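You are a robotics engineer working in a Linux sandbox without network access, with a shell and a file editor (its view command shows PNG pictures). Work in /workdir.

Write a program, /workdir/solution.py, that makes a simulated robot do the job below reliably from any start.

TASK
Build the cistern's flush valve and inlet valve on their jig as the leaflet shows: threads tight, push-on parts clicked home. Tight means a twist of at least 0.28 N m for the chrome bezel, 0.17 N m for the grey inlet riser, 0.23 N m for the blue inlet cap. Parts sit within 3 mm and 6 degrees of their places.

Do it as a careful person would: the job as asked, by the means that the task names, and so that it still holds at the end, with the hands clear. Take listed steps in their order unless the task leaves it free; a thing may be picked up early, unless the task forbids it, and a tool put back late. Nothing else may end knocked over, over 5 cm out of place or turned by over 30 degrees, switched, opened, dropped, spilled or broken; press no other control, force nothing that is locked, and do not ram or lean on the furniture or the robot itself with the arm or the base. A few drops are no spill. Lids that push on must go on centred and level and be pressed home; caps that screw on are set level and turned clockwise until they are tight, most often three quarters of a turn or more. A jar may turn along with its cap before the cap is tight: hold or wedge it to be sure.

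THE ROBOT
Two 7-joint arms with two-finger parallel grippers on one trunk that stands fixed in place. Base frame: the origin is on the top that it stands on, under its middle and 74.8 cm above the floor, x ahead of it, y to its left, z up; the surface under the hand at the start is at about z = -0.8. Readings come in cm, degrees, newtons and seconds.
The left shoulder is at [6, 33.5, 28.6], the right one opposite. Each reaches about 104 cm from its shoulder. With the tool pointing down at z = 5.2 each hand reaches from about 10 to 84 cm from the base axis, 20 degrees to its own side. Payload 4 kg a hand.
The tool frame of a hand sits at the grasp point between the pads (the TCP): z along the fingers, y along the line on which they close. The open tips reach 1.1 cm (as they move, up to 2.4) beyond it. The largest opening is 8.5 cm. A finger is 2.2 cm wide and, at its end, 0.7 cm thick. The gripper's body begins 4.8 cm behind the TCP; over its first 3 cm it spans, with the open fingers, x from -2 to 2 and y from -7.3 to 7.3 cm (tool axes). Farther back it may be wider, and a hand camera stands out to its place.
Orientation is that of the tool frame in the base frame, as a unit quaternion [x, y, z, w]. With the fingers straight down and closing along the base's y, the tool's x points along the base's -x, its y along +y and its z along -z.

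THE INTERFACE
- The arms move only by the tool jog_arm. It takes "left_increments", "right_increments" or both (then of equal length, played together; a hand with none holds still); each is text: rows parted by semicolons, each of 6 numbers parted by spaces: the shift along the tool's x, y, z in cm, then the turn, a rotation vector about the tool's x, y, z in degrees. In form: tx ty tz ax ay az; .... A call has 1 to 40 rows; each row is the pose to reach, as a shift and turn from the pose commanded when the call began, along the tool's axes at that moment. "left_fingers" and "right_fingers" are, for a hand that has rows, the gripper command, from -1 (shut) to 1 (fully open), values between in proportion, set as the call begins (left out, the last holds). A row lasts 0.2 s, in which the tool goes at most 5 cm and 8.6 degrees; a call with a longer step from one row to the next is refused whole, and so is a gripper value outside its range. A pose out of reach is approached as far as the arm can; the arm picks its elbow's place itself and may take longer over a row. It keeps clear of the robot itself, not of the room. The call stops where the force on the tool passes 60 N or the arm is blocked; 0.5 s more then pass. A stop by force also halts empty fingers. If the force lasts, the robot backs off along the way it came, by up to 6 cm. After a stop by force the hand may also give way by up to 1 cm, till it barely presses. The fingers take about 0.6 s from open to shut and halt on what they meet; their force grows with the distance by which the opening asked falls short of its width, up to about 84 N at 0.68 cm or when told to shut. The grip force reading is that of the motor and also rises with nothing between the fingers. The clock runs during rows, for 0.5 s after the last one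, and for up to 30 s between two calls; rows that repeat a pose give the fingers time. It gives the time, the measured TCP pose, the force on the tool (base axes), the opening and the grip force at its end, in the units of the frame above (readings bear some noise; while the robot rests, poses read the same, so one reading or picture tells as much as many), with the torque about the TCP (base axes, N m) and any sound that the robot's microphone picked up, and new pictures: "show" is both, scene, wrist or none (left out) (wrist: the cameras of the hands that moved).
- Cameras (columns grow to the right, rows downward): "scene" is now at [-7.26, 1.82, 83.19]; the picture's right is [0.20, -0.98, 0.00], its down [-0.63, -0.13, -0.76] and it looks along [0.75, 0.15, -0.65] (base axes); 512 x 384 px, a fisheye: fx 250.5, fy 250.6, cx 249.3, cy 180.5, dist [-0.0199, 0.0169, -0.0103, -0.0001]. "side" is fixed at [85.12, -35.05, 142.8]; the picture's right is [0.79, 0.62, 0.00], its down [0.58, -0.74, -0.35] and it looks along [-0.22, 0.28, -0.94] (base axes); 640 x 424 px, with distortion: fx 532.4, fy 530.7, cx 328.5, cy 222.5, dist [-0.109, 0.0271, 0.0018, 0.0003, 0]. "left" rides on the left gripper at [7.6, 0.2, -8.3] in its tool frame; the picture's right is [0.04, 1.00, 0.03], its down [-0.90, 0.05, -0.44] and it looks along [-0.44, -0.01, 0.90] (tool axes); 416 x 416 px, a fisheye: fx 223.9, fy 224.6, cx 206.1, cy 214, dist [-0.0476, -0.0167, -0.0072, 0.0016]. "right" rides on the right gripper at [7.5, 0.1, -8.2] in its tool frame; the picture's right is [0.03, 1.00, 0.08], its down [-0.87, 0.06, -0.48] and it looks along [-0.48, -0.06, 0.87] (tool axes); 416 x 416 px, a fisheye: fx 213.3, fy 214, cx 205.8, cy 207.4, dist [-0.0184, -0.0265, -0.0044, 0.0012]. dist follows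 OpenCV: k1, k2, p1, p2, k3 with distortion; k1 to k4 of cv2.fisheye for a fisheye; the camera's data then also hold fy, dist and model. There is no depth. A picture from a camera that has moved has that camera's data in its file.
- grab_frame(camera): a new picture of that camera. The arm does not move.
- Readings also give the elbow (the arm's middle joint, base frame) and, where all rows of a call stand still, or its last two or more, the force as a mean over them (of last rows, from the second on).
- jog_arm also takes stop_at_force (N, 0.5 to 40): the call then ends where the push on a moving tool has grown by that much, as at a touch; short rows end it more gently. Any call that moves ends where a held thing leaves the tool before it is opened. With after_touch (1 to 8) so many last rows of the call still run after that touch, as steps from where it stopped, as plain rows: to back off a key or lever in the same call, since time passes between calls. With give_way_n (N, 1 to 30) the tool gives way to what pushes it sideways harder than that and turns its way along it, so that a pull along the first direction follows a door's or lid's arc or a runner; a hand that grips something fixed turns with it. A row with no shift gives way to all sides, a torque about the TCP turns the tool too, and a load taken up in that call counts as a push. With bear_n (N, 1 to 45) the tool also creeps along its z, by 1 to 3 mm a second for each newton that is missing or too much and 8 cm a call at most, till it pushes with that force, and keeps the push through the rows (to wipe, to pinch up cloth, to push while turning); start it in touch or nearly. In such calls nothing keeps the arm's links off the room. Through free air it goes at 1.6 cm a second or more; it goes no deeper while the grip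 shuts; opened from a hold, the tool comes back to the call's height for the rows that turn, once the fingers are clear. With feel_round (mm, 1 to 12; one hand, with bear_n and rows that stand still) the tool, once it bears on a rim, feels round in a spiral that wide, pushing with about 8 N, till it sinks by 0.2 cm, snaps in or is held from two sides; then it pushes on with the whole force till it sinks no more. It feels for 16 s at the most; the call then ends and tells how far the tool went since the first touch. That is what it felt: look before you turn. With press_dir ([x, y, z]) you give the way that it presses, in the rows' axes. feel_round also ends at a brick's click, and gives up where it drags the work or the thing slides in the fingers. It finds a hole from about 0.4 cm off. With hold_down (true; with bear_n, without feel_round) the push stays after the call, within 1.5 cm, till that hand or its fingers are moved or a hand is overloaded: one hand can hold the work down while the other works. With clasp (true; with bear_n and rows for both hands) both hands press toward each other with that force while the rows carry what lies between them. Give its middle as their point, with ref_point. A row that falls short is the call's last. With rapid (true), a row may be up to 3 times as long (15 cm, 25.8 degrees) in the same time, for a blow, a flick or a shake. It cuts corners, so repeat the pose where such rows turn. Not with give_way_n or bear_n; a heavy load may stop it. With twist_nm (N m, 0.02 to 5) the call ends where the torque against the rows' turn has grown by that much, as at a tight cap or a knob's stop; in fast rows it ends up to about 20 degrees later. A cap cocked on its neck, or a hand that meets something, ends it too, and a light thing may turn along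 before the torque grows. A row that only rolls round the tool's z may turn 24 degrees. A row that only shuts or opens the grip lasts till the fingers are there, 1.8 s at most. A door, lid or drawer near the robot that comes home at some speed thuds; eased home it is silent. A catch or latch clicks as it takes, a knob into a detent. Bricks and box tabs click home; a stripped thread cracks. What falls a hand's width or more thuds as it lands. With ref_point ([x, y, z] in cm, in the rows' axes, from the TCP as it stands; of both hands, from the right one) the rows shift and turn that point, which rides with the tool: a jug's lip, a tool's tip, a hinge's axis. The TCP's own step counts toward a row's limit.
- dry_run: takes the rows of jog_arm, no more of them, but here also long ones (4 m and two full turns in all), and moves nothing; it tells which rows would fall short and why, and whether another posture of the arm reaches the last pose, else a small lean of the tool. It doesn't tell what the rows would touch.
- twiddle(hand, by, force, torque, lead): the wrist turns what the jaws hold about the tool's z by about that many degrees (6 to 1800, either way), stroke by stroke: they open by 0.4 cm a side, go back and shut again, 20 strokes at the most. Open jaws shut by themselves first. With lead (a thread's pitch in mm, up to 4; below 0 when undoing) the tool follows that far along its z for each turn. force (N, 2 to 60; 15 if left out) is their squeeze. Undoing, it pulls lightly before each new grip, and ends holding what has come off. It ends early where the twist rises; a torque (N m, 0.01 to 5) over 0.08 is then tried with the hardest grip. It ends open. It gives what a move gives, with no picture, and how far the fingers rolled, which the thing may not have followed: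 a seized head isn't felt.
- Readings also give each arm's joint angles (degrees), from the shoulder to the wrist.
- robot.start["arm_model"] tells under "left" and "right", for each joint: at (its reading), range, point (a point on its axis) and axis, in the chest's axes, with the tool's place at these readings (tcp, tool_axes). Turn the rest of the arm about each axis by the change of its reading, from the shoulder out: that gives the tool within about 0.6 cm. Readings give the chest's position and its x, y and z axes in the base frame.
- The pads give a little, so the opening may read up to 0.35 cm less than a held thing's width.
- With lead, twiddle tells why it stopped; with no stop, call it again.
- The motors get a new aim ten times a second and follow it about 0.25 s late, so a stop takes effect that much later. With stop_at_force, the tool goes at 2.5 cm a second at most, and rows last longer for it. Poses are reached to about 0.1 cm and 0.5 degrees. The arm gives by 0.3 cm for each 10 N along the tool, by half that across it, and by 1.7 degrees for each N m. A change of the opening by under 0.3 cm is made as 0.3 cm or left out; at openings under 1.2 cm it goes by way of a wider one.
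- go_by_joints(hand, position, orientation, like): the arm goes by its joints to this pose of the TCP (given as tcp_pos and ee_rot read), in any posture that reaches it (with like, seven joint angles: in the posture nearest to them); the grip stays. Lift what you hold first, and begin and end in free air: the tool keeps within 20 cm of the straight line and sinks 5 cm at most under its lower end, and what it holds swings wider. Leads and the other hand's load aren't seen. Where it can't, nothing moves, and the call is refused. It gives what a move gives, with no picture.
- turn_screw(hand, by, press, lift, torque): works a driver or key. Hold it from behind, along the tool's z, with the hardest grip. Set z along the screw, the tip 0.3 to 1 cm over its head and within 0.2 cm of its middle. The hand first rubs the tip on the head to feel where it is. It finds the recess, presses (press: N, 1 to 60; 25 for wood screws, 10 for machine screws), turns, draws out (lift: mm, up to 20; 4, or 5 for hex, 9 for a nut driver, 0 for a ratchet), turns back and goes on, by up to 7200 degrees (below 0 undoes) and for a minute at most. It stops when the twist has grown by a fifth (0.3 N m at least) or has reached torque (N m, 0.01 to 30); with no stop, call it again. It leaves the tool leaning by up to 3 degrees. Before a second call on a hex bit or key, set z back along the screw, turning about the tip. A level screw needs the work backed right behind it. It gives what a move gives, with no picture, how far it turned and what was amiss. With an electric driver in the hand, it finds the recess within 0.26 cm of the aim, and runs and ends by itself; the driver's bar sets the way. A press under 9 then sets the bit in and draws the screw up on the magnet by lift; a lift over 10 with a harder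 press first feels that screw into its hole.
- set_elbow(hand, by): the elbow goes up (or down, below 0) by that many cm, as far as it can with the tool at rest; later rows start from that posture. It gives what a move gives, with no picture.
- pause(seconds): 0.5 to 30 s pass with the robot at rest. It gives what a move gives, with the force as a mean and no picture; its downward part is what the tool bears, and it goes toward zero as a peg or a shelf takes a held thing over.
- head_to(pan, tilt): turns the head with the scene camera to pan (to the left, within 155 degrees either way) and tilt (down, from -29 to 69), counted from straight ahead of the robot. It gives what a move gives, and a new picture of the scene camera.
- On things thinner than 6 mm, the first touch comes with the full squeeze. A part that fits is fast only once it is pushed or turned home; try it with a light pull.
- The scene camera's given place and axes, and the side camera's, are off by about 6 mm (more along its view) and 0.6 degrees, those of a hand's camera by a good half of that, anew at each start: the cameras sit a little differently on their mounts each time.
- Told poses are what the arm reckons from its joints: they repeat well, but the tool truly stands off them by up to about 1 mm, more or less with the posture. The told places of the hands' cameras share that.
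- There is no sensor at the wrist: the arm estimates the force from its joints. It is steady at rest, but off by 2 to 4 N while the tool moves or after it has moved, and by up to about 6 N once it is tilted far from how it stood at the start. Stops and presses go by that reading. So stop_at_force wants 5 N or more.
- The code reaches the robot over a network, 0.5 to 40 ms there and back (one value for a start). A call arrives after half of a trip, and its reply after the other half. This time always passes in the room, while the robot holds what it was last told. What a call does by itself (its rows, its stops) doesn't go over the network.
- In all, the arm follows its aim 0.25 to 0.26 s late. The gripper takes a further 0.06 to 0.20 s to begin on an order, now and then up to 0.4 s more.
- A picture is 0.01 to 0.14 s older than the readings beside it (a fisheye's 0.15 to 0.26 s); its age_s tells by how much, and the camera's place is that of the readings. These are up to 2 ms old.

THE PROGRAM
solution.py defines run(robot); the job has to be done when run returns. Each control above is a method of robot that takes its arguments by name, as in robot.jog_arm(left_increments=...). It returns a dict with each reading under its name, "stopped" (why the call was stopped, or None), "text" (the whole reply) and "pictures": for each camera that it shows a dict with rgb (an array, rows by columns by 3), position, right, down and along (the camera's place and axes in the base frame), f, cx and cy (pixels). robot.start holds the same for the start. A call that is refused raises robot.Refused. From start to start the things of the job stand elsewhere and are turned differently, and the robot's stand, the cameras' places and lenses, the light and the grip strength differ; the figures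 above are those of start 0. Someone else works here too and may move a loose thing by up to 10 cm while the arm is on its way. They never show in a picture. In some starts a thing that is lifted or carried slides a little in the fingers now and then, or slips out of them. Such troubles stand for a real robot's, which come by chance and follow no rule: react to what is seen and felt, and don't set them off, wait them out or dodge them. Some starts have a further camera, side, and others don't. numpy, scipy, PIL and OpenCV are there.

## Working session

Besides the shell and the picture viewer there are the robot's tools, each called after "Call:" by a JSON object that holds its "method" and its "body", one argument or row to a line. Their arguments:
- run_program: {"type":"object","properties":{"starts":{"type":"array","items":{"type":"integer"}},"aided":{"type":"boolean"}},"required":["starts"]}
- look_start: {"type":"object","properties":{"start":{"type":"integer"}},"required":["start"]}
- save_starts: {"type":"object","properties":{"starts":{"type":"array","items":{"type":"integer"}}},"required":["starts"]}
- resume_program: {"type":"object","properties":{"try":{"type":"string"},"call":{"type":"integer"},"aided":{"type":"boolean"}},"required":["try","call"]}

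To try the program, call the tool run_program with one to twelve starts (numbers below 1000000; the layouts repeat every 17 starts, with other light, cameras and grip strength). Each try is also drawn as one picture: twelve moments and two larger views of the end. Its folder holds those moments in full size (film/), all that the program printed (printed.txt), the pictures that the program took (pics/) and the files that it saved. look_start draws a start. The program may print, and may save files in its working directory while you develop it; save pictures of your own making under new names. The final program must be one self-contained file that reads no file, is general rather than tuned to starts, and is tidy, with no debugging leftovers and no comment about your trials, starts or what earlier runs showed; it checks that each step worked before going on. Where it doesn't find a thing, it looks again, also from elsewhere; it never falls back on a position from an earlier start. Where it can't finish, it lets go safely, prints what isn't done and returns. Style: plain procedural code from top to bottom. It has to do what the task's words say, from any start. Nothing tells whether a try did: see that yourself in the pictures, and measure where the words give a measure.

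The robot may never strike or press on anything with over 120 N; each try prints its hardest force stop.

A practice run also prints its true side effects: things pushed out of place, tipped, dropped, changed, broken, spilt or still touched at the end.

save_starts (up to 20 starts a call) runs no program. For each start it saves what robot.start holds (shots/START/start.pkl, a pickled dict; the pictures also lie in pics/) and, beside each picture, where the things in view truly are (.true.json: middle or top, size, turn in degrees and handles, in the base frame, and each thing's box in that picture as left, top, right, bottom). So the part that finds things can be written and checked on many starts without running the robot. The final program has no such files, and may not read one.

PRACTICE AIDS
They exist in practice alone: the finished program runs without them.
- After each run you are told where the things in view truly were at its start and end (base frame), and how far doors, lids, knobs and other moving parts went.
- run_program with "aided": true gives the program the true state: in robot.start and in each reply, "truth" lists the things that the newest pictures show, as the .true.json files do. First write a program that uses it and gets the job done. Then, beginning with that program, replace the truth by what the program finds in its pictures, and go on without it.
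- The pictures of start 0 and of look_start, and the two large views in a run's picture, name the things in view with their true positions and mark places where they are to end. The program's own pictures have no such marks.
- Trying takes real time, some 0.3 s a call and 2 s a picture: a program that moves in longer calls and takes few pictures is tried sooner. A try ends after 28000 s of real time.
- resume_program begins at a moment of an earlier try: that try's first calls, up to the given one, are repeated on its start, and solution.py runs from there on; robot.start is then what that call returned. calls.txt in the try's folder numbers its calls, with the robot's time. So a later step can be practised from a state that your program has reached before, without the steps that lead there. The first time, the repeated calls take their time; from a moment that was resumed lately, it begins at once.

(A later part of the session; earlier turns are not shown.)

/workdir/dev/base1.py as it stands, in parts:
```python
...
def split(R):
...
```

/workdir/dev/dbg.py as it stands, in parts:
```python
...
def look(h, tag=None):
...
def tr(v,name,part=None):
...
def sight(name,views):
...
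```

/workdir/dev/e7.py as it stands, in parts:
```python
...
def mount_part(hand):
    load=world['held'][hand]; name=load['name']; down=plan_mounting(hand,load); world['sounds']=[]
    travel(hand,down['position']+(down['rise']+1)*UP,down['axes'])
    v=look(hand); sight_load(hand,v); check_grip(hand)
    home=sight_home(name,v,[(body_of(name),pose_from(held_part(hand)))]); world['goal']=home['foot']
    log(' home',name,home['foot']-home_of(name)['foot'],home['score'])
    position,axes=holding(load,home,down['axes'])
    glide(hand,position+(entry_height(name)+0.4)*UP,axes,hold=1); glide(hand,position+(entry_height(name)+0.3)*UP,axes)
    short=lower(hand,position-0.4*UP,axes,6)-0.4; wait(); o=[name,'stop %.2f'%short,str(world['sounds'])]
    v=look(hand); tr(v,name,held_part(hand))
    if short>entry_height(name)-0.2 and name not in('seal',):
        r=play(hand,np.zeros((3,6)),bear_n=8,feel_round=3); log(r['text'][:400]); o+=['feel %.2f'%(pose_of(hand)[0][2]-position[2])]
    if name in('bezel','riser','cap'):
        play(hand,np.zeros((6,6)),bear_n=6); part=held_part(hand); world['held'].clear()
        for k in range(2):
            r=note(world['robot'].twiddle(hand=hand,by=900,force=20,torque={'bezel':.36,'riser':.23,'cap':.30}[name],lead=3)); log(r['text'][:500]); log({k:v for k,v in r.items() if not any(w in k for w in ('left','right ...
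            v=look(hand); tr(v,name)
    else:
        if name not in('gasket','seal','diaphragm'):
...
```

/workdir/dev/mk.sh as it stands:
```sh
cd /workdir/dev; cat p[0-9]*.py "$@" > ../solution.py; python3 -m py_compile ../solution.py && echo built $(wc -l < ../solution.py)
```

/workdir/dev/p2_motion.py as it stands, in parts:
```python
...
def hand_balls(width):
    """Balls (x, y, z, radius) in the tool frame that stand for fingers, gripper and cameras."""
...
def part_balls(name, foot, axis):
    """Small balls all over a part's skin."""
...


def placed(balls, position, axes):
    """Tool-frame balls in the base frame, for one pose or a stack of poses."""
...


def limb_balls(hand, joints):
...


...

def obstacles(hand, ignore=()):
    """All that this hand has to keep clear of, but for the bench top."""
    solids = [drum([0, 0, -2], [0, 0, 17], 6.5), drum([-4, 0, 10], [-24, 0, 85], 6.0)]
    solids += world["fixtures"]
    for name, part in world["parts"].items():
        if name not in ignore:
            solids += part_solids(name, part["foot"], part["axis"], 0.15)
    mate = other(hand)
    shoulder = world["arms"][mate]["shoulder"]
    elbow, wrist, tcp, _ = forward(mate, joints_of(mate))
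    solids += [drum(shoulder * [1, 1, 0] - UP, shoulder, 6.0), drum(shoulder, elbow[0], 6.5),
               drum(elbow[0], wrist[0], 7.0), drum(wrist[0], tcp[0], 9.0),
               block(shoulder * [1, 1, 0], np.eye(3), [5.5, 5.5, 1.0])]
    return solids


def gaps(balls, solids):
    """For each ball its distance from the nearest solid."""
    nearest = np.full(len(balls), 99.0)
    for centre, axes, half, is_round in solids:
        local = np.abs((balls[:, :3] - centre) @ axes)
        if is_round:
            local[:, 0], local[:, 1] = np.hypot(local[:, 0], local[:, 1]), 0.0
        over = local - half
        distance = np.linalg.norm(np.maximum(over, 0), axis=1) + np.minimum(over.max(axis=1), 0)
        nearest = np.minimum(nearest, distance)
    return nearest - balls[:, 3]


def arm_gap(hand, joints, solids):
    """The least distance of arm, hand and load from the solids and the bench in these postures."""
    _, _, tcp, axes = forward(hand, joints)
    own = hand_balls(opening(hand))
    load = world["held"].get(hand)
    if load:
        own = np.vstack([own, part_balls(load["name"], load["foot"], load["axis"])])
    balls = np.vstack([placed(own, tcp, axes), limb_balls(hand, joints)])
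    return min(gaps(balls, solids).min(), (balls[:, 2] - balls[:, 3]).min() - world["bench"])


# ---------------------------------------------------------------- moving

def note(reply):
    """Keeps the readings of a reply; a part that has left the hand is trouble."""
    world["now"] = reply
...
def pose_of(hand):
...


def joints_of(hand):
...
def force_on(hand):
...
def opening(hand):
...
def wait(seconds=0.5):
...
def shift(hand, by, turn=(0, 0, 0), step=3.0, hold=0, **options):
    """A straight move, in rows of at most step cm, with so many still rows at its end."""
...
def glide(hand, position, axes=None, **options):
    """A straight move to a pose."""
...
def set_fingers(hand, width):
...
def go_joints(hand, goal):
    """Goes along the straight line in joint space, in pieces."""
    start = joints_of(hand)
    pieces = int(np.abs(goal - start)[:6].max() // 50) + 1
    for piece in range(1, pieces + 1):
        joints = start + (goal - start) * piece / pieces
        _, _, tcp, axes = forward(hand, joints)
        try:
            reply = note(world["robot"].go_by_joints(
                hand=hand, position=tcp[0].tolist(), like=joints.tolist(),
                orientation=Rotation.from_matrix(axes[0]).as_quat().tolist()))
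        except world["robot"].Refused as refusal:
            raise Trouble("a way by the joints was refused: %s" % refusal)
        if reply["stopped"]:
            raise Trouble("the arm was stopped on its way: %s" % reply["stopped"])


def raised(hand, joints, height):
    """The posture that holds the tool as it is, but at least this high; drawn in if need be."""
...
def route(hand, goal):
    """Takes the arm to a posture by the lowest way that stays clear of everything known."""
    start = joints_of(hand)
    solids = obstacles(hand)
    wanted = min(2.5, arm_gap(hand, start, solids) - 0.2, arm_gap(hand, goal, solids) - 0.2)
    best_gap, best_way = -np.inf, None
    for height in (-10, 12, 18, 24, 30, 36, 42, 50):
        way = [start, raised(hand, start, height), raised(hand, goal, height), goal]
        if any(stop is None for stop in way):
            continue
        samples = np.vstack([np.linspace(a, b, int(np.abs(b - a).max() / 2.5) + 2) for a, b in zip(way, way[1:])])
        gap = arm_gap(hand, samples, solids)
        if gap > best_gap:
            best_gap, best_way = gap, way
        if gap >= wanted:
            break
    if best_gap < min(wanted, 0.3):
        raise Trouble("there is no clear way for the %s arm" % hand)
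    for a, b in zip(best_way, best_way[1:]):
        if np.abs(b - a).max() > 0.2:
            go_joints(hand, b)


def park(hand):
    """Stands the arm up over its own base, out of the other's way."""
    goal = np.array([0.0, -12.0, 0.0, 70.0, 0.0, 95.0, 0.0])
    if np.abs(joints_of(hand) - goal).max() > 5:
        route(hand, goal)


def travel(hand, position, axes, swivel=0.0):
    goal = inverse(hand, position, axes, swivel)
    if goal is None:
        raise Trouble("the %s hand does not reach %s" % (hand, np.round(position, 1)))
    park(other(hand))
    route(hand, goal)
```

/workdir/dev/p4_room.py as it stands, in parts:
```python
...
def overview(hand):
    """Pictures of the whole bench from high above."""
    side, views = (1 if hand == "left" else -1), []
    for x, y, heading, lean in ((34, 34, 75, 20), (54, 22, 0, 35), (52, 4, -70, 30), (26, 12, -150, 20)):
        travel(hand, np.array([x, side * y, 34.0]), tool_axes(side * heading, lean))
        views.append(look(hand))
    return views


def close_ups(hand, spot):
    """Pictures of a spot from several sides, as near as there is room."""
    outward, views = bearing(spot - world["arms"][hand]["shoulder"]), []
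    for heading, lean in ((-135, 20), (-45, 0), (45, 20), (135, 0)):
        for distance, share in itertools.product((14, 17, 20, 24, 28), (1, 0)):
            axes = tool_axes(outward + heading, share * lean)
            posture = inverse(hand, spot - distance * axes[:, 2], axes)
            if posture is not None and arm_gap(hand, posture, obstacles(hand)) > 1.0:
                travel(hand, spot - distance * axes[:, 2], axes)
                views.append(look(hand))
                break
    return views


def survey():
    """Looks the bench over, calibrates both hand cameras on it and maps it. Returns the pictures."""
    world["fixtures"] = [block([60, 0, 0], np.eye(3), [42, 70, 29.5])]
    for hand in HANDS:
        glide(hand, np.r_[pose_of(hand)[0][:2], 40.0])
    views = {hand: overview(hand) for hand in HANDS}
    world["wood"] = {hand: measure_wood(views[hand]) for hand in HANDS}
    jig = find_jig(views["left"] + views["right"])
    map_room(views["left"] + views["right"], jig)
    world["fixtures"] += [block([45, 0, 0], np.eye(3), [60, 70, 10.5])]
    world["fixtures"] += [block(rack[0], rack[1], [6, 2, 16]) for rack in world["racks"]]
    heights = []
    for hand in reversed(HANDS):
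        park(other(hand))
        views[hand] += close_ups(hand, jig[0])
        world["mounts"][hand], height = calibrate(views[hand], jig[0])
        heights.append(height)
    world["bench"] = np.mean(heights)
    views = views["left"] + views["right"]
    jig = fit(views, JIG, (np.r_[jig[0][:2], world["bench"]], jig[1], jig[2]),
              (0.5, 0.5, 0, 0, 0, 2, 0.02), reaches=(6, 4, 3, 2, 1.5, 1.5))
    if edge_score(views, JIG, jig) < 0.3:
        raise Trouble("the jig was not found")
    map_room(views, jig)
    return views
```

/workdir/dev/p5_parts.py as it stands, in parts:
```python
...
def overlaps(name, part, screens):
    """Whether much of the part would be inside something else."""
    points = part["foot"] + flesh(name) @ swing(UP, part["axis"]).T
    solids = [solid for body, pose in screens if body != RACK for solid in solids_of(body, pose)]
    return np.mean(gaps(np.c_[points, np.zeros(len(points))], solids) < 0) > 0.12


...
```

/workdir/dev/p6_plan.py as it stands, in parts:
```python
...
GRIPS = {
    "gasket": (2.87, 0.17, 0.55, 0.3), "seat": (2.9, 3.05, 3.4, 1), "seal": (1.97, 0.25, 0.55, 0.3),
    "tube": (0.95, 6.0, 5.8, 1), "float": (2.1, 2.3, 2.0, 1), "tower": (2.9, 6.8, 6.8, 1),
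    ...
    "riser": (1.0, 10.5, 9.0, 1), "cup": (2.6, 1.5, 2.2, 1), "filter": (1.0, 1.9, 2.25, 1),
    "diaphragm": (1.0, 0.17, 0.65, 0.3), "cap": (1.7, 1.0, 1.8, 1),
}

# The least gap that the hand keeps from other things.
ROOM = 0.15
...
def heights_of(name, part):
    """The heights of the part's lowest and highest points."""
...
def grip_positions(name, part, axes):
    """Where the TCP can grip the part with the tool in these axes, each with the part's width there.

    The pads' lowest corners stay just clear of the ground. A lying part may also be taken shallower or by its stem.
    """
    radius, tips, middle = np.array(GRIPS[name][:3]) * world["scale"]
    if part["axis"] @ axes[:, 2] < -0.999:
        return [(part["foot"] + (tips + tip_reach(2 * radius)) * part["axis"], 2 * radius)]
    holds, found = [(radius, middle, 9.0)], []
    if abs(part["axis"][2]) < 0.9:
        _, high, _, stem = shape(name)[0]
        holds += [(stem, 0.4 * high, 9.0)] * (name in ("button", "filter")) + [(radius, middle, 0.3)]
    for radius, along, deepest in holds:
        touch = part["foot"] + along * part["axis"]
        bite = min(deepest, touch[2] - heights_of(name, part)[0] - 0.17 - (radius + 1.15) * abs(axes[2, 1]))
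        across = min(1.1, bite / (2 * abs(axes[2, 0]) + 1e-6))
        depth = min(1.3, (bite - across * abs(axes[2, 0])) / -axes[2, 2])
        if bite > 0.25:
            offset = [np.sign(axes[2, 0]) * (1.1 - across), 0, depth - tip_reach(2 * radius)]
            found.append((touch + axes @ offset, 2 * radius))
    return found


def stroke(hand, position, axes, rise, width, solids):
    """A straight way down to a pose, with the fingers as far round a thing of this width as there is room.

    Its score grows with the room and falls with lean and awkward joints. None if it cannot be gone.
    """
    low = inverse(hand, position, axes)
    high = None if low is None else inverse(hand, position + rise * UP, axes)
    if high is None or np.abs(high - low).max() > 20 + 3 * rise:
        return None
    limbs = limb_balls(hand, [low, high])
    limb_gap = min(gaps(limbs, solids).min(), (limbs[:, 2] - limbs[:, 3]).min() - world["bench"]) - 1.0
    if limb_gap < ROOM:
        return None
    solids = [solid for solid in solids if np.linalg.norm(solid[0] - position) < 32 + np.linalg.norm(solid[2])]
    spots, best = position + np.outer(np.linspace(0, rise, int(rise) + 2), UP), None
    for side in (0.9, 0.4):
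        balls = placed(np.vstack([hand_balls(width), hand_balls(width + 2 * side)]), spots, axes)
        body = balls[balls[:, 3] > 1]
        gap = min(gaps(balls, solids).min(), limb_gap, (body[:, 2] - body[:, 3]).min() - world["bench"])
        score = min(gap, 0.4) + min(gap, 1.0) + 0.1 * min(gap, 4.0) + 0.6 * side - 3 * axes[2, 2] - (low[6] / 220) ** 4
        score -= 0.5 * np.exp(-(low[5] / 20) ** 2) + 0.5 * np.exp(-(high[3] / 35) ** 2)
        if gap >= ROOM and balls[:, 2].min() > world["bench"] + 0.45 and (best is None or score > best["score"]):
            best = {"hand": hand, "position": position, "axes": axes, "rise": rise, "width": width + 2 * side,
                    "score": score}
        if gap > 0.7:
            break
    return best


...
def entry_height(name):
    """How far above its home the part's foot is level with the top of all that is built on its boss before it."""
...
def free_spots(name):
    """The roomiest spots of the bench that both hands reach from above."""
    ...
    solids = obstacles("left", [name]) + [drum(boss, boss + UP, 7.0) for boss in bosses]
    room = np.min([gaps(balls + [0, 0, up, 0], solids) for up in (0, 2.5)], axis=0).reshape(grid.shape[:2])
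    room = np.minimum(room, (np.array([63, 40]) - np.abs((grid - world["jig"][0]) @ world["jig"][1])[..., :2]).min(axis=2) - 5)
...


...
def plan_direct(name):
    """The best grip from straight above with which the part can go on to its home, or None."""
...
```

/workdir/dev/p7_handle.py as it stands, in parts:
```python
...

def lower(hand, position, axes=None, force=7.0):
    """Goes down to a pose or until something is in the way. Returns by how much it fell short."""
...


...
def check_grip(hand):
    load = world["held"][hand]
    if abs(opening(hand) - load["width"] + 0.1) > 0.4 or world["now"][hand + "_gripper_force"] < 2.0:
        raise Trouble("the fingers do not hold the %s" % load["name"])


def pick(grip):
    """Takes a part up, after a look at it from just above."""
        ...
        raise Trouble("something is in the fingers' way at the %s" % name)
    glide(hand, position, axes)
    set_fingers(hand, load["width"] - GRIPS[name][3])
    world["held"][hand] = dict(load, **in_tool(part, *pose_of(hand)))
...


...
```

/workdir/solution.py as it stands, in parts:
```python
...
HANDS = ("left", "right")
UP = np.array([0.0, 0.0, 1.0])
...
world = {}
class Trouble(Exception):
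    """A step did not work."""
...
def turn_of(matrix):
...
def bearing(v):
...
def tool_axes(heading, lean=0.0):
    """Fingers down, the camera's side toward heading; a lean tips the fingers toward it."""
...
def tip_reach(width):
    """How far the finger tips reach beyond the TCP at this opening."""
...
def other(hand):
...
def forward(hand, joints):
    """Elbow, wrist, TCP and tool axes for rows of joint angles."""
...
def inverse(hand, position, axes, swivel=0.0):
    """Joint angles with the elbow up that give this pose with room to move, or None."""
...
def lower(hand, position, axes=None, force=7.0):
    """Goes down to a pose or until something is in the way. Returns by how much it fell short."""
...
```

View /tmp/t.png

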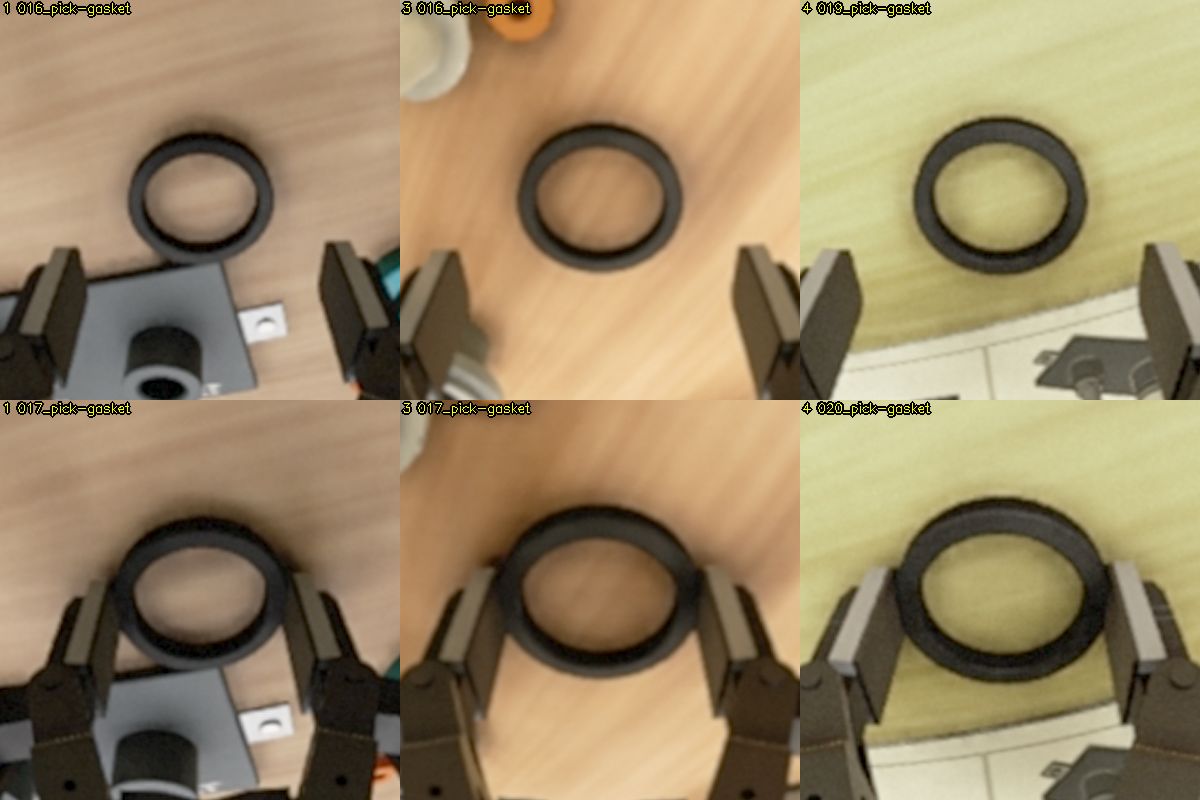

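```bash
cd /workdir/dev && python3 - <<'EOF'
s=open('p2_motion.py').read()
a=s.index('def gaps('); b=s.index('# ---------------------------------------------------------------- moving')
s=s[:a]+'''def gaps(balls, solids):
    """The distance of each ball from each solid, a row for each solid."""
    rows = []
    for centre, axes, half, is_round in solids:
        local = np.abs((balls[:, :3] - centre) @ axes)
        if is_round:
            local[:, 0], local[:, 1] = np.hypot(local[:, 0], local[:, 1]), 0.0
        over = local - half
        rows.append(np.linalg.norm(np.maximum(over, 0), axis=1) + np.minimum(over.max(axis=1), 0))
    return np.array(rows) - balls[:, 3]


def over_bench(balls):
    return (balls[:, 2] - balls[:, 3]).min() - world["bench"]


def arm_gaps(hand, joints, solids):
    """How near arm, hand and load come in these postures to each of the solids, and to the bench."""
    _, _, tcp, axes = forward(hand, joints)
    own = hand_balls(opening(hand))
    load = world["held"].get(hand)
    if load:
        own = np.vstack([own, part_balls(load["name"], load["foot"], load["axis"])])
    balls = np.vstack([placed(own, tcp, axes), limb_balls(hand, joints)])
    return np.r_[gaps(balls, solids).min(axis=1), over_bench(balls)]


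'''+s[b:]
a=s.index('    wanted = min(2.5, arm_gap'); b=s.index('    for a, b in zip(best_way')
s=s[:a]+'''    wanted = np.minimum(2.5, arm_gaps(hand, [start, goal], solids) - 0.25)
    least_lack, best_way = np.inf, None
    for height in (-10, 12, 18, 24, 30, 36, 42, 50):
        way = [start, raised(hand, start, height), raised(hand, goal, height), goal]
        if any(stop is None for stop in way):
            continue
        samples = np.vstack([np.linspace(a, b, int(np.abs(b - a).max() / 2.0) + 2) for a, b in zip(way, way[1:])])
        room = arm_gaps(hand, samples, solids)
        if np.all(room >= np.minimum(wanted, 0.6)) and (wanted - room).max() < least_lack:
            least_lack, best_way = (wanted - room).max(), way
        if least_lack <= 0:
            break
    if best_way is None:
        raise Trouble("there is no clear way for the %s arm" % hand)
'''+s[b:]
s=s.replace('''    goal = np.array([0.0, -12.0, 0.0, 70.0, 0.0, 95.0, 0.0])
    if np.abs(joints_of(hand) - goal).max() > 5:
        route(hand, goal)''','''    if np.abs(joints_of(hand) - parked(hand)).max() > 5:
        route(hand, parked(hand))''')
s=s.replace('''def obstacles(hand, ignore=()):
    """All that this hand has to keep clear of, but for the bench top."""''','''def parked(hand):
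    """The posture in which an arm stands up over its own base, clear of the other arm and of the walls."""
    return np.array([-15.0 if hand == "left" else 15.0, 0, 0, 45, 0, 105, 0]) * world["arms"][hand]["sense"]


def obstacles(hand, ignore=(), mate_joints=None):
    """All that this hand has to keep clear of, but for the bench top. The other arm counts as parked."""''')
s=s.replace('forward(mate, joints_of(mate))','forward(mate, parked(mate) if mate_joints is None else mate_joints)')
s=s.replace('''    start = joints_of(hand)
    solids = obstacles(hand)
''','''    start = joints_of(hand)
    solids = obstacles(hand, mate_joints=joints_of(other(hand)))
''')
s=s.replace('''    """Stands the arm up over its own base, out of the other's way."""\n''','')
open('p2_motion.py','w').write(s)
s=open('p5_parts.py').read()
s=s.replace('solids) < 0) > 0.12','solids).min(axis=0) < 0) > 0.12')
open('p5_parts.py','w').write(s)
s=open('p6_plan.py').read()
s=s.replace('(limbs[:, 2] - limbs[:, 3]).min() - world["bench"]','over_bench(limbs)').replace('''        body = balls[balls[:, 3] > 1]\n''','').replace('(body[:, 2] - body[:, 3]).min() - world["bench"]','over_bench(balls[balls[:, 3] > 1])')
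s=s.replace('for up in (0, 2.5)], axis=0)','for up in (0, 2.5)], axis=(0, 1))').replace('balls[:, 2].min() > world["bench"] + 0.45','over_bench(balls) > 0.08')
open('p6_plan.py','w').write(s)
s=open('p4_room.py').read()
s=s.replace('((34, 34, 75, 20), (54, 22, 0, 35), (52, 4, -70, 30), (26, 12, -150, 20))','((32, 20, 70, 25), (50, 10, 0, 35), (50, 0, -70, 30), (26, 10, -150, 20))')
a=s.index('def close_ups'); b=s.index('def survey')
s=s[:a]+'''def close_ups(hand, spot, sides, nearest):
    """Pictures of a spot from those sides that the hand can get to, as near as there is room."""
    outward, views = bearing(spot - world["arms"][hand]["shoulder"]), []
    for heading, wished in sides:
        for lean, farther in itertools.product((wished, 0, 35, 50), (0, 3, 6, 10, 14)):
            axes = tool_axes(outward + heading, lean)
            position = spot - (nearest + farther) * axes[:, 2]
            posture = inverse(hand, position, axes)
            if posture is not None and arm_gaps(hand, posture, obstacles(hand)).min() > 1.2:
                travel(hand, position, axes)
                views.append(look(hand))
                break
    return views


'''+s[b:]
s=s.replace('''        park(other(hand))
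        views[hand] += close_ups(hand, jig[0])
''','''        views[hand] += close_ups(hand, jig[0], ((-135, 20), (-45, 0), (45, 20), (135, 0)), 14)
        for end in (-45, 45):
            spot = jig[0] + jig[1] @ [end, -5, 0]
            if spot[0] > 20:
                views[hand] += close_ups(hand, spot, [(0, 35)], 26)
''')
open('p4_room.py','w').write(s)
s=open('t_plan.py').read()
EOF
grep -n "arm_gap(" p*.py
cat > mkres.py <<'EOF'
# mkres.py RUN VIEWINDEX extra files: builds solution.py with the world as it was at that view
import sys,glob,pickle,base64,zlib
run,k=sys.argv[1],int(sys.argv[2]); F=sorted(glob.glob(f'/workdir/runs/{run}/v*.pkl')); c=pickle.load(open(F[k],'rb'))
calls=[l.split()[0] for l in open(f'/workdir/runs/{run}/calls.txt') if 'grab_frame' in l][-len(F):]
src=''.join(open(f).read() for f in sorted(glob.glob('/workdir/dev/p[0-9]*.py')))+open('/workdir/dev/dbg.py').read()
src+='import base64,zlib\ndef restore(robot):\n    world.update(pickle.loads(zlib.decompress(base64.b64decode(%r))),robot=robot,now=robot.start)\n'%base64.b64encode(zlib.compress(pickle.dumps(c['world'])))
src+=''.join(open('/workdir/dev/'+f).read() for f in sys.argv[3:])
open('/workdir/solution.py','w').write(src); compile(src,'s','exec'); print(F[k],'call',calls[k])
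EOF
cat > e8.py <<'EOF'
def run(robot):
    restore(robot); h='left'; p,R=pose_of(h); b=world['bench']; w=5.74*world['scale']
    for u in (0.6,0.9,1.3):
        set_fingers(h,w-u); look(h); shift(h,2*UP); v=look(h); tr(v,'gasket'); glide(h,p)
    world['held'].clear()
    for wd in (7.2,6.0,8.5):
        set_fingers(h,wd); glide(h,p+UP); lower(h,p-2*UP,None,6); wait(); print(wd,round(pose_of(h)[0][2]-b-tip_reach(wd),2),force_on(h)); glide(h,p+0.5*UP)
    glide(h,p+4*UP); q=free_spots('gasket')[0]
    for h in HANDS:
        travel(h,q+5*UP,tool_axes(0))
        for wd in (0.1,2,3.7,5.4,7.2):
            set_fingers(h,wd); f0=force_on(h)[2]; lower(h,q+UP,None,6); wait(); z=pose_of(h)[0][2]-b-tip_reach(wd); o=[h,wd,round(z,2),round(force_on(h)[2]-f0,1)]
            if wd in (2,5.4):
                for d in (-.2,-.2,.2,.2,.1,.1,.1):
                    shift(h,d*UP,hold=2); o+=[(round(float(pose_of(h)[0][2]-b-tip_reach(wd)),2),round(float(force_on(h)[2]-f0),1))]
            print(*o); glide(h,q+3.5*UP)
        for k in range(5):
            glide(h,q+3.5*UP,tool_axes(0)); a=pose_of(h)[0]-q-3.5*UP; wait(); print(a,pose_of(h)[0]-q-3.5*UP,turn_of(pose_of(h)[1]@tool_axes(0).T))
EOF
python3 mkres.py 012_start1 -1 e8.py
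```

```text
/workdir/runs/012_start1/v018_run-gasket.pkl call 80
```

Call:
{"method": "resume_program", "body": {
  "try": "012_start1",
  "call": 80,
  "aided": true
}}

```text
start 1: the program ran to its end; ended at 348 s after 136 calls; force stops 0; side effects: none; picture: runs/013_start1/film.png
truly, at the start (base frame, cm): black base gasket middle [38.3, -13.7, -0.4]; red flush seal middle [16.2, 26.5, -0.4]; white overflow tube middle [21.9, 10.9, 4.1], turned -35.0 degrees; blue float middle [30.4, 25.8, 0.9], turned -93.0 degrees; green centre button middle [43.8, 1.0, 1.5], turned 151.0 degrees; black float cup middle [17.2, -6.6, 1.1], turned 90.0 degrees; yellow inlet filter middle [26.2, -32.0, 0.7], turned 76.0 degrees; orange diaphragm middle [25.0, -20.6, -0.4], turned 47.0 degrees; grey valve seat middle [45.3, 28.1, 1.3], turned -49.0 degrees; white valve tower middle [28.5, 41.2, 1.9], turned -47.0 degrees; chrome bezel middle [45.4, 39.2, 0.2], turned 86.0 degrees; teal ring button middle [32.1, -22.1, -0.1], turned 90.0 degrees; grey inlet riser middle [42.4, -27.4, 7.2], turned -86.0 degrees; blue inlet cap middle [13.8, -18.6, 0.7], turned 144.0 degrees; leaflet middle [60.0, -12.4, 12.9], turned -90.0 degrees
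truly, at the end (base frame, cm): black base gasket middle [38.5, -11.5, -0.4]; red flush seal middle [16.2, 26.5, -0.4]; white overflow tube middle [21.9, 10.9, 4.1], turned -35.0 degrees; blue float middle [30.4, 25.8, 0.9], turned -93.0 degrees; green centre button middle [43.8, 1.0, 1.5], turned 151.0 degrees; black float cup middle [17.2, -6.6, 1.1], turned 90.0 degrees; yellow inlet filter middle [26.2, -32.0, 0.7], turned 76.0 degrees; orange diaphragm middle [25.0, -20.6, -0.4], turned 47.0 degrees; grey valve seat middle [45.3, 28.1, 1.3], turned -49.0 degrees; white valve tower middle [28.5, 41.2, 1.9], turned -47.0 degrees; chrome bezel middle [45.4, 39.2, 0.2], turned 86.0 degrees; teal ring button middle [32.1, -22.1, -0.1], turned 90.0 degrees; grey inlet riser middle [42.4, -27.4, 7.2], turned -86.0 degrees; blue inlet cap middle [13.8, -18.6, 0.7], turned 144.0 degrees
7.2 0.64 [-1.5 -1.7  4.1]
6.0 0.04 [-0.2 -0.5  2.1]
8.5 0.75 [-1.7  0.6  2.7]
left 0.1 0.02 -1.1
left 2 0.04 1.0 (0.03, 6.4) (0.03, 12.1) (0.03, 6.8) (0.04, 1.3) (0.15, 0.9) (0.23, 0.6) (0.33, -0.2)
left 3.7 0.02 1.8
left 5.4 0.04 1.8 (0.03, 7.3) (0.03, 12.4) (0.04, 7.5) (0.04, 1.5) (0.14, 0.5) (0.24, 0.1) (0.33, -0.5)
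left 7.2 0.37 1.0
[-0.02  0.04  0.  ] [-0.02  0.02  0.  ] [ 0.34  0.11 -0.11]
[ 0.05 -0.08 -0.01] [ 0.05 -0.07 -0.01] [-0.23 -0.11  0.34]
[0.01 0.03 0.09] [-0.01  0.06  0.05] [ 0.23  0.11 -0.11]
[ 0.04 -0.02  0.04] [ 0.02 -0.02 -0.01] [ 0.23  0.11 -0.11]
[ 0.01 -0.01  0.  ] [ 0.01 -0.01 -0.01] [-0.34 -0.11 -0.11]
right 0.1 0.01 -0.4
right 2 0.02 1.9 (0.02, 6.3) (0.02, 11.3) (0.02, 6.6) (0.02, 1.9) (0.12, 0.9) (0.2, 1.3) (0.32, 0.8)
right 3.7 0.02 2.4
right 5.4 0.05 0.9 (0.03, 6.0) (0.03, 10.6) (0.03, 6.2) (0.04, 1.3) (0.13, 0.0) (0.24, -0.1) (0.32, -0.3)
right 7.2 0.51 1.2
[ 0.03 -0.01 -0.07] [ 0.03 -0.02 -0.07] [ 0.11 -0.11 -0.34]
[0.01 0.08 0.02] [-0.01  0.07  0.01] [-0.11  0.34  0.23]
[-0.07 -0.06  0.02] [-0.06 -0.06  0.02] [ 0.11 -0.11 -0.34]
[ 0.02 -0.01  0.03] [ 0.01 -0.01  0.03] [-0.34 -0.34  0.23]
[ 0.03  0.   -0.09] [ 0.02  0.01 -0.08] [-0.11  0.34  0.23]
```

```bash
cd /workdir/dev && head -n 34 ../runs/013_start1/log.txt | cut -c1-150; python3 sv.py 90 3 330 '013_start1:*'
```

```text
   set_fingers<_run_code t200 l [ 38.29 -13.8    1.68]  F [ 0.2 -1.   5.5] Tz0.06 w 4.75 1.2  
   wait<look<_run_code t201 l [ 38.29 -13.8    1.68]  F [ 0.3 -0.7  7.4] Tz0.03 w 4.75 1.8  
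   _run_code t202 l [ 38.24 -13.74   3.43]  F [-1.4  0.1  0.1] Tz-0.25 w 4.75 0.3  
   wait<look<_run_code t203 l [ 38.26 -13.76   3.43]  F [-1.3  0.   0.4] Tz-0.24 w 4.75 0.3  
  TRUTH gasket [38.4, -13.8, 1.2] tilt None yaw None 1.9 h1.83 
   glide t204 l [ 38.33 -13.84   1.76]  F [-1.1  1.6  6. ] Tz0.00 w 4.75 1.1  
   set_fingers<_run_code t205 l [ 38.39 -13.76   1.85]  F [-1.6  0.9  6.4] Tz-0.06 w 4.39 2.0  
   wait<look<_run_code t206 l [ 38.39 -13.76   1.85]  F [-1.5  0.9  6.3] Tz-0.05 w 4.39 1.8  
   _run_code t206 l [ 38.28 -13.84   3.63]  F [-1.1  0.6  1. ] Tz-0.09 w 4.36 0.4  
   wait<look<_run_code t208 l [ 38.3  -13.83   3.6 ]  F [-1.2  0.7  0.9] Tz-0.10 w 4.36 0.3  
  TRUTH gasket [38.4, -13.8, 1.2] tilt None yaw None 1.9 h1.83 
   glide t208 l [ 38.33 -13.84   1.97]  F [-2.1  2.   9.4] Tz0.12 w 4.39 1.1  
   set_fingers<_run_code t209 l [ 38.37 -13.75   2.  ]  F [-2.7  2.5  9.4] Tz0.01 w 4.03 1.9  
   wait<look<_run_code t210 l [ 38.37 -13.75   2.  ]  F [-2.6  2.5  9.5] Tz0.01 w 4.03 2.6  
   _run_code t211 l [ 38.37 -13.75   3.49]  F [-1.   0.3  1.4] Tz-0.02 w 3.99 0.1  
   wait<look<_run_code t212 l [ 38.39 -13.78   3.53]  F [-0.8  0.3  1.9] Tz-0.03 w 3.99 0.0  
  TRUTH gasket [38.4, -13.5, -0.4] tilt None yaw None -0.1 h0.12 
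   glide t213 l [ 38.33 -13.95   2.07]  F [-1.3  0.5  9. ] Tz-0.04 w 4.03 1.2  
   set_fingers<_run_code t215 l [ 38.31 -13.93   2.17]  F [-0.5 -0.8  1.6] Tz-0.04 w 7.19 0.1  
   glide t216 l [ 38.23 -13.71   2.  ]  F [-0.6 -0.9  1.9] Tz-0.03 w 7.19 0.1  
   glide<lower t217 l [ 38.25 -13.82   1.34]  F [-1.8 -0.6  3.6] Tz0.12 w 7.23 0.4 2 (left hand): the force on the tool changed by as much as was aske
   wait<_run_code<_run_module t218 l [ 38.24 -13.74   1.36]  F [-1.5 -1.7  4.1] Tz0.10 w 7.23 0.7  
   glide t219 l [ 38.26 -13.77   2.  ]  F [-0.8 -0.6  1.6] Tz-0.08 w 7.19 0.0  
   set_fingers<_run_code t220 l [ 38.3  -13.84   2.02]  F [-0.8 -1.   1.3] Tz0.03 w 6.01 0.2  
   glide t220 l [ 38.37 -13.8    2.58]  F [ 0.3 -1.3  1.1] Tz-0.08 w 6.01 0.0  
   glide<lower t222 l [ 38.31 -13.84   1.09]  F [-0.4 -0.5  2.2] Tz0.19 w 6.01 0.1 3 (left hand): the force on the tool changed by as much as was aske
   wait<_run_code<_run_module t223 l [ 38.31 -13.84   1.09]  F [-0.2 -0.5  2.1] Tz0.19 w 6.01 0.5  
   glide t224 l [ 38.26 -13.78   2.11]  F [-0.4 -1.1  0.9] Tz-0.17 w 6.01 0.0  
   set_fingers<_run_code t225 l [ 38.26 -13.78   2.11]  F [-0.4 -1.   1. ] Tz-0.17 w 8.51 0.0  
   glide t225 l [ 38.44 -13.81   2.53]  F [-0.3 -0.5  1.2] Tz-0.11 w 8.51 0.2  
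   glide<lower t227 l [ 38.32 -13.83   0.98]  F [-1.9  0.7  3.1] Tz-0.01 w 8.51 0.2 3 (left hand): the force on the tool changed by as much as was ask
   wait<_run_code<_run_module t228 l [ 38.32 -13.83   1.  ]  F [-1.7  0.6  2.7] Tz0.00 w 8.51 0.4  
   glide t229 l [ 38.29 -13.77   2.05]  F [ 0.2 -0.7 -0.1] Tz-0.03 w 8.51 0.1  
   glide t230 l [ 38.34 -13.89   5.57]  F [-0.4  0.6  1.8] Tz-0.18 w 8.51 0.1  
```

View /tmp/t.png

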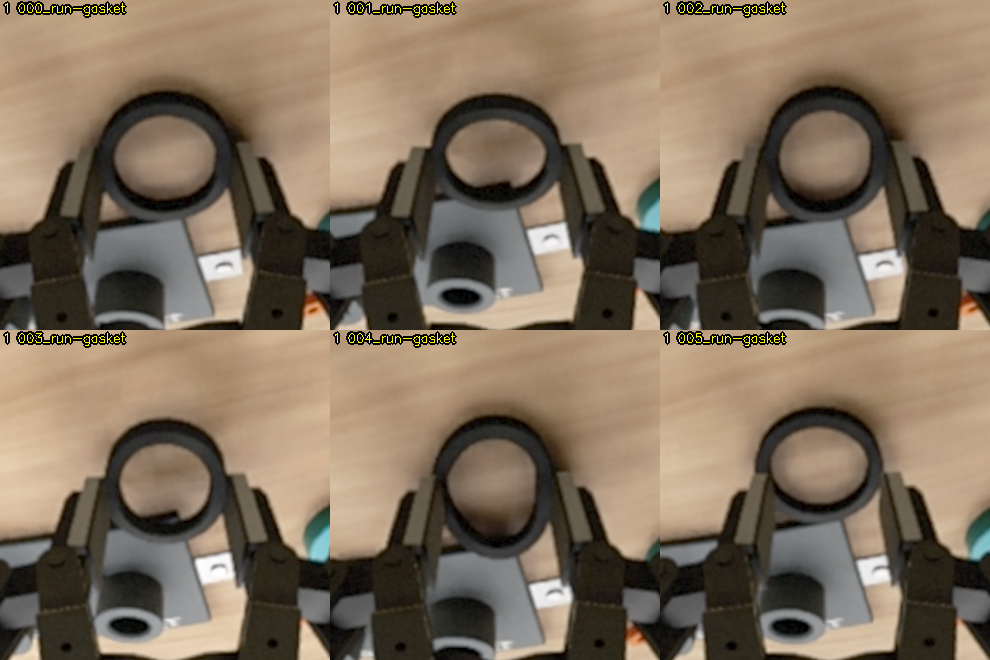

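```bash
cd /workdir/dev && cat > e8.py <<'EOF'
def run(robot):
    restore(robot); h='left'; p,R=pose_of(h); b=world['bench']; s=world['scale']; w=5.74*s
    world['held'].clear()
    shift(h,4*UP,step=1.5); v=look(h); tr(v,'gasket'); shift(h,5*UP); shift(h,-5*UP); v=look(h); tr(v,'gasket'); glide(h,p+.1*UP,step=1)
    set_fingers(h,7.5); shift(h,3*UP); P=sight('gasket',[look(h)])
    set_fingers(h,2.4); q=P['foot']+R[:,1]*2.45*s+(0.15+2.45)*UP; glide(h,q+2*UP); glide(h,q,step=1); glide(h,q)
    set_fingers(h,0.75); look(h); shift(h,3*UP,step=1.5); v=look(h); tr(v,'gasket'); glide(h,q,step=1)
    set_fingers(h,0.35); look(h); shift(h,3*UP,step=1.5); v=look(h); tr(v,'gasket'); glide(h,q,step=1); set_fingers(h,2.4); shift(h,4*UP)
    for n in ('seal','diaphragm'):
        world['step']=n; g=plan_direct(n); h=g['hand']
        try: pick(g)
        except Trouble as e: print(e); shift(h,3*UP)
        v=look(h); tr(v,n); world['held'].clear(); glide(h,g['position'],step=1); set_fingers(h,g['width']); shift(h,4*UP)
EOF
python3 mkres.py 012_start3 -1 e8.py
```

```text
/workdir/runs/012_start3/v018_run-gasket.pkl call 82
```

Call:
{"method": "resume_program", "body": {
  "try": "012_start3",
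  "call": 82,
  "aided": true
}}

```text
start 3: the program crashed; ended at 256 s after 51 calls; force stops 0; side effects: cw base ring is still touched; picture: runs/014_start3/film.png
truly, at the start (base frame, cm): black base gasket middle [17.8, -11.6, 0.1]; red flush seal middle [45.9, -4.0, 0.1]; white overflow tube middle [25.3, -14.4, 4.8], turned -117.0 degrees; blue float middle [58.7, 18.3, 1.5], turned 134.0 degrees; green centre button middle [30.0, -9.8, 2.9], turned 168.0 degrees; black float cup middle [23.6, 31.7, 1.7], turned -77.0 degrees; yellow inlet filter middle [53.5, -32.0, 1.3], turned -53.0 degrees; orange diaphragm middle [23.0, -16.4, 0.1], turned 75.0 degrees; grey valve seat middle [20.0, -1.5, 1.9], turned -162.0 degrees; white valve tower middle [43.0, 37.1, 2.6], turned -46.0 degrees; chrome bezel middle [25.2, 4.9, 0.8], turned -18.0 degrees; teal ring button middle [13.2, 8.8, 0.4], turned 30.0 degrees; grey inlet riser middle [44.3, -29.3, 8.2], turned -90.0 degrees; blue inlet cap middle [47.1, -45.8, 1.3], turned 73.0 degrees; leaflet middle [59.7, -7.6, 12.2], turned -95.0 degrees
truly, at the end (base frame, cm): black base gasket middle [45.9, -4.1, 3.9]; red flush seal middle [46.1, -4.0, 0.1]; white overflow tube middle [25.3, -14.4, 4.8], turned -117.0 degrees; blue float middle [58.7, 18.3, 1.5], turned 134.0 degrees; green centre button middle [30.0, -9.8, 2.9], turned 168.0 degrees; black float cup middle [23.6, 31.7, 1.7], turned -77.0 degrees; yellow inlet filter middle [53.5, -32.0, 1.3], turned -53.0 degrees; orange diaphragm middle [23.0, -16.4, 0.1], turned 75.0 degrees; grey valve seat middle [20.0, -1.5, 1.9], turned -162.0 degrees; white valve tower middle [43.0, 37.1, 2.6], turned -46.0 degrees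; chrome bezel middle [25.2, 4.9, 0.8], turned -18.0 degrees; teal ring button middle [13.2, 8.8, 0.4], turned 30.0 degrees; grey inlet riser middle [44.3, -29.3, 8.2], turned -90.0 degrees; blue inlet cap middle [47.1, -45.8, 1.3], turned 73.0 degrees; leaflet middle [59.7, -7.6, 12.2], turned -95.0 degrees
Traceback (most recent call last):
  File "solution.py", line 1562, in run
    world['step']=n; g=plan_direct(n); h=g['hand']
                                         ~^^^^^^^^
TypeError: 'NoneType' object is not subscriptable
```

```bash
cd /workdir/dev && grep -v "go_joints\|wait<" ../runs/014_start3/log.txt | cut -c1-120; python3 sv.py 100 4 300 '014_start3:*'
```

```text
   _run_code t207 l [ 17.88 -11.54   5.89]  F [ 0.1  1.7 -0.6] Tz0.15 w 5.43 0.0  
  TRUTH gasket [17.9, -11.5, 3.7] tilt None yaw None 4.2 h3.75 
   _run_code t209 l [ 17.78 -11.53  10.86]  F [ 0.1  1.9 -1.4] Tz0.14 w 5.43 0.1  
   _run_code t210 l [ 17.79 -11.55   5.82]  F [-0.4  1.3  0.6] Tz0.03 w 5.43 0.0  
  TRUTH gasket [17.8, -11.6, 3.8] tilt None yaw None 4.2 h3.85 
   glide t213 l [ 17.87 -11.51   2.05]  F [0.4 1.9 3.5] Tz0.07 w 5.43 0.6  
   set_fingers<_run_code t214 l [ 17.86 -11.52   1.94]  F [-0.1  1.5  0.5] Tz0.01 w 7.52 0.0  
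   _run_code t215 l [ 17.88 -11.55   4.98]  F [0.3 0.4 0.4] Tz0.01 w 7.52 0.0  
 sight gasket [1.42 1.63 0.01] [0. 0. 1.] score 0.91
  TRUTH gasket [19.2, -10.0, 0.1] tilt None yaw None 0.4 h0.11 err [-0.02  0.11 -0.06]
   set_fingers<_run_code t218 l [ 17.87 -11.55   4.94]  F [0.7 0.6 0.7] Tz0.01 w 2.35 0.4  
   glide t218 l [ 17.1  -11.07   4.35]  F [-0.4  1.3 -0.1] Tz0.00 w 2.35 0.0  
   glide t219 l [ 17.11 -11.13   2.3 ]  F [-1.5  1.8 -0.6] Tz0.13 w 2.35 0.1  
   glide t220 l [ 17.12 -11.14   2.33]  F [-1.4  1.7 -0.5] Tz0.13 w 2.35 0.2  
   set_fingers<_run_code t222 l [ 17.07 -11.1    2.32]  F [-1.2  2.  -0.4] Tz0.08 w 0.73 0.0  
   _run_code t224 l [ 17.   -11.17   5.27]  F [-2.   1.3 -2.1] Tz-0.05 w 0.73 0.0  
  TRUTH gasket [19.0, -10.0, 2.2] tilt None yaw None 3.1 h2.23 
   glide t226 l [ 17.05 -11.15   2.47]  F [-2.6  1.5  2.3] Tz0.00 w 0.73 0.3  
   set_fingers<_run_code t227 l [ 17.01 -11.21   2.59]  F [-2.7  1.7  3.8] Tz0.02 w 0.15 55.6  
   _run_code t229 l [ 17.15 -11.1    5.32]  F [-1.4  1.4 -1.1] Tz0.04 w 0.11 55.6  
  TRUTH gasket [18.8, -10.2, 2.9] tilt None yaw None 3.5 h2.94 
   glide t231 l [ 17.02 -11.18   2.62]  F [-1.9  1.8  5.8] Tz0.17 w 0.15 55.5  
   set_fingers<_run_code t233 l [ 17.01 -11.16   2.7 ]  F [-1.8  1.6 -0.4] Tz0.17 w 2.4 0.5  
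   _run_code t234 l [ 17.   -11.11   6.4 ]  F [ 0.6  1.4 -1.8] Tz0.08 w 2.4 0.1  
   set_fingers<pick t236 l [ 17.   -11.12   6.36]  F [ 0.5  1.4 -1.7] Tz0.11 w 5.68 0.1  
 sight seal [-0.15 -0.06  0.  ] [0. 0. 1.] score 0.49
  TRUTH seal [45.9, -4.0, 0.1] tilt None yaw None 0.4 h0.11 err [-0.1   0.01 -0.1 ]
   glide<pick t245 l [45.82 -4.01  3.79]  F [-2.1  1.  -1. ] Tz0.06 w 5.68 0.1  
   glide<lower<pick t246 l [45.77 -3.96  2.18]  F [-1.4  1.6  0.2] Tz0.02 w 5.68 0.1  
   glide<pick t247 l [45.8  -3.99  2.22]  F [-1.   2.3 -0.4] Tz-0.05 w 5.68 0.1  
   set_fingers<pick t248 l [45.89 -4.04  2.41]  F [-0.2  2.   2.8] Tz-0.03 w 3.63 3.1  
 load seal [-0.28  0.03  2.75] moved [-0.17  0.03 -0.  ] [0.01 0.   0.  ] score 0.35
  TRUTH seal [46.0, -4.1, 0.1] tilt None yaw None 0.5 h0.11 err [-0.33  0.21 -0.09]
   pick t251 l [45.78 -4.03  5.9 ]  F [-1.5  2.6 -1. ] Tz-0.01 w 3.61 2.1  
  TRUTH seal [45.9, -4.0, 3.6] tilt None yaw None 4.0 h3.65 
   glide t253 l [46.01 -3.96  2.4 ]  F [-1.3  2.   4.3] Tz0.21 w 3.63 3.5  
   set_fingers<_run_code t255 l [46.02 -3.95  2.39]  F [-0.9  1.5  0. ] Tz0.18 w 5.72 0.1  
   _run_code t256 l [45.97 -3.96  6.2 ]  F [-0.9  2.1  0. ] Tz-0.11 w 5.72 0.0  
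```

View /tmp/t.png

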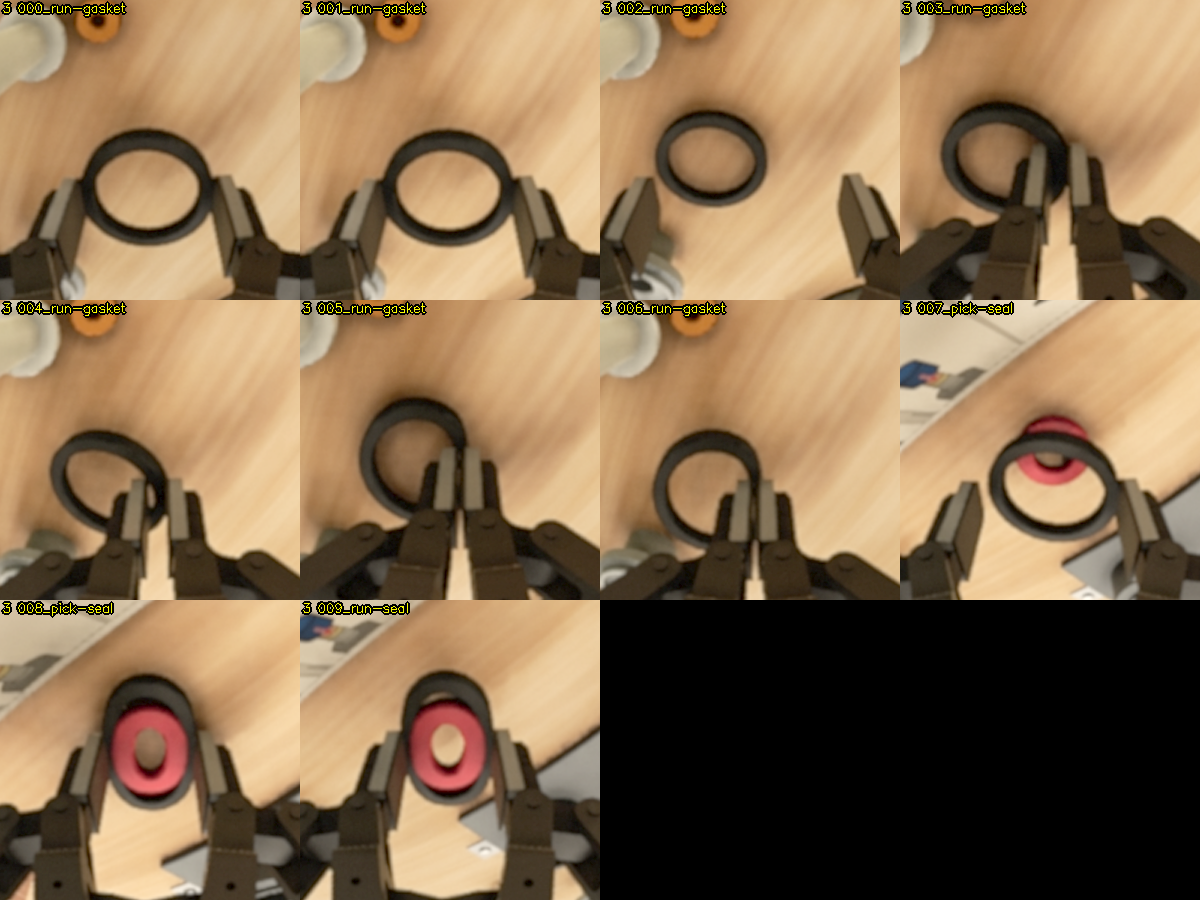

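```bash
cd /workdir/dev && python3 - <<'EOF'
s=open('p6_plan.py').read()
s=s.replace('"gasket": (2.87, 0.17, 0.55, 0.3)','"gasket": (2.87, 0, 0.4, 0.3)').replace('"seal": (1.97, 0.25, 0.55, 0.3)','"seal": (1.97, 0, 0.4, 0.3)').replace('"diaphragm": (1.0, 0.17, 0.65, 0.3)','"diaphragm": (1.0, 0, 0.45, 0.3)')
s=s.replace('''# The least gap''','''RUBBER = ("gasket", "seal", "diaphragm")

# The least gap''')
s=s.replace('''    holds, found = [(radius, middle, 9.0)], []
''','''    holds, found = [(radius, middle, 9.0)], []
    floor = heights_of(name, part)[0] + (0.0 if name in RUBBER else 0.17)
''').replace('touch[2] - heights_of(name, part)[0] - 0.17 - (radius','touch[2] - floor - (radius').replace('over_bench(balls) > 0.08','over_bench(balls) > -0.1')
open('p6_plan.py','w').write(s)
s=open('p7_handle.py').read()
s=s.replace('''    if abs(opening(hand) - load["width"] + 0.1) > 0.4 or world["now"][hand + "_gripper_force"] < 2.0:''','''    firm = load["name"] in RUBBER or world["now"][hand + "_gripper_force"] > 5.0
    if not firm or abs(opening(hand) - load["width"] + 0.1) > 0.4:''')
s=s.replace('''    glide(hand, position, axes)
    set_fingers(hand, load''','''    aim(hand, position, axes)
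    set_fingers(hand, load''')
s=s.replace('''def lower(hand''','''def aim(hand, position, axes):
    """Goes to a pose in free air, again if need be, until the tool is close on it."""
    for _ in range(5):
        glide(hand, position, axes, hold=1)
        if np.linalg.norm(pose_of(hand)[0] - position) < 0.06:
            break


def lower(hand''')
open('p7_handle.py','w').write(s)
s=open('e7.py').read()
s=s.replace("glide(hand,position+(entry_height(name)+0.4)*UP,axes,hold=1); glide(hand,position+(entry_height(name)+0.3)*UP,axes)","aim(hand,position+(entry_height(name)+0.4)*UP,axes)").replace("name not in('seal',)","name not in RUBBER")
open('e7.py','w').write(s)
EOF
sh mk.sh dbg.py e7.py
```

```text
built 1615
```

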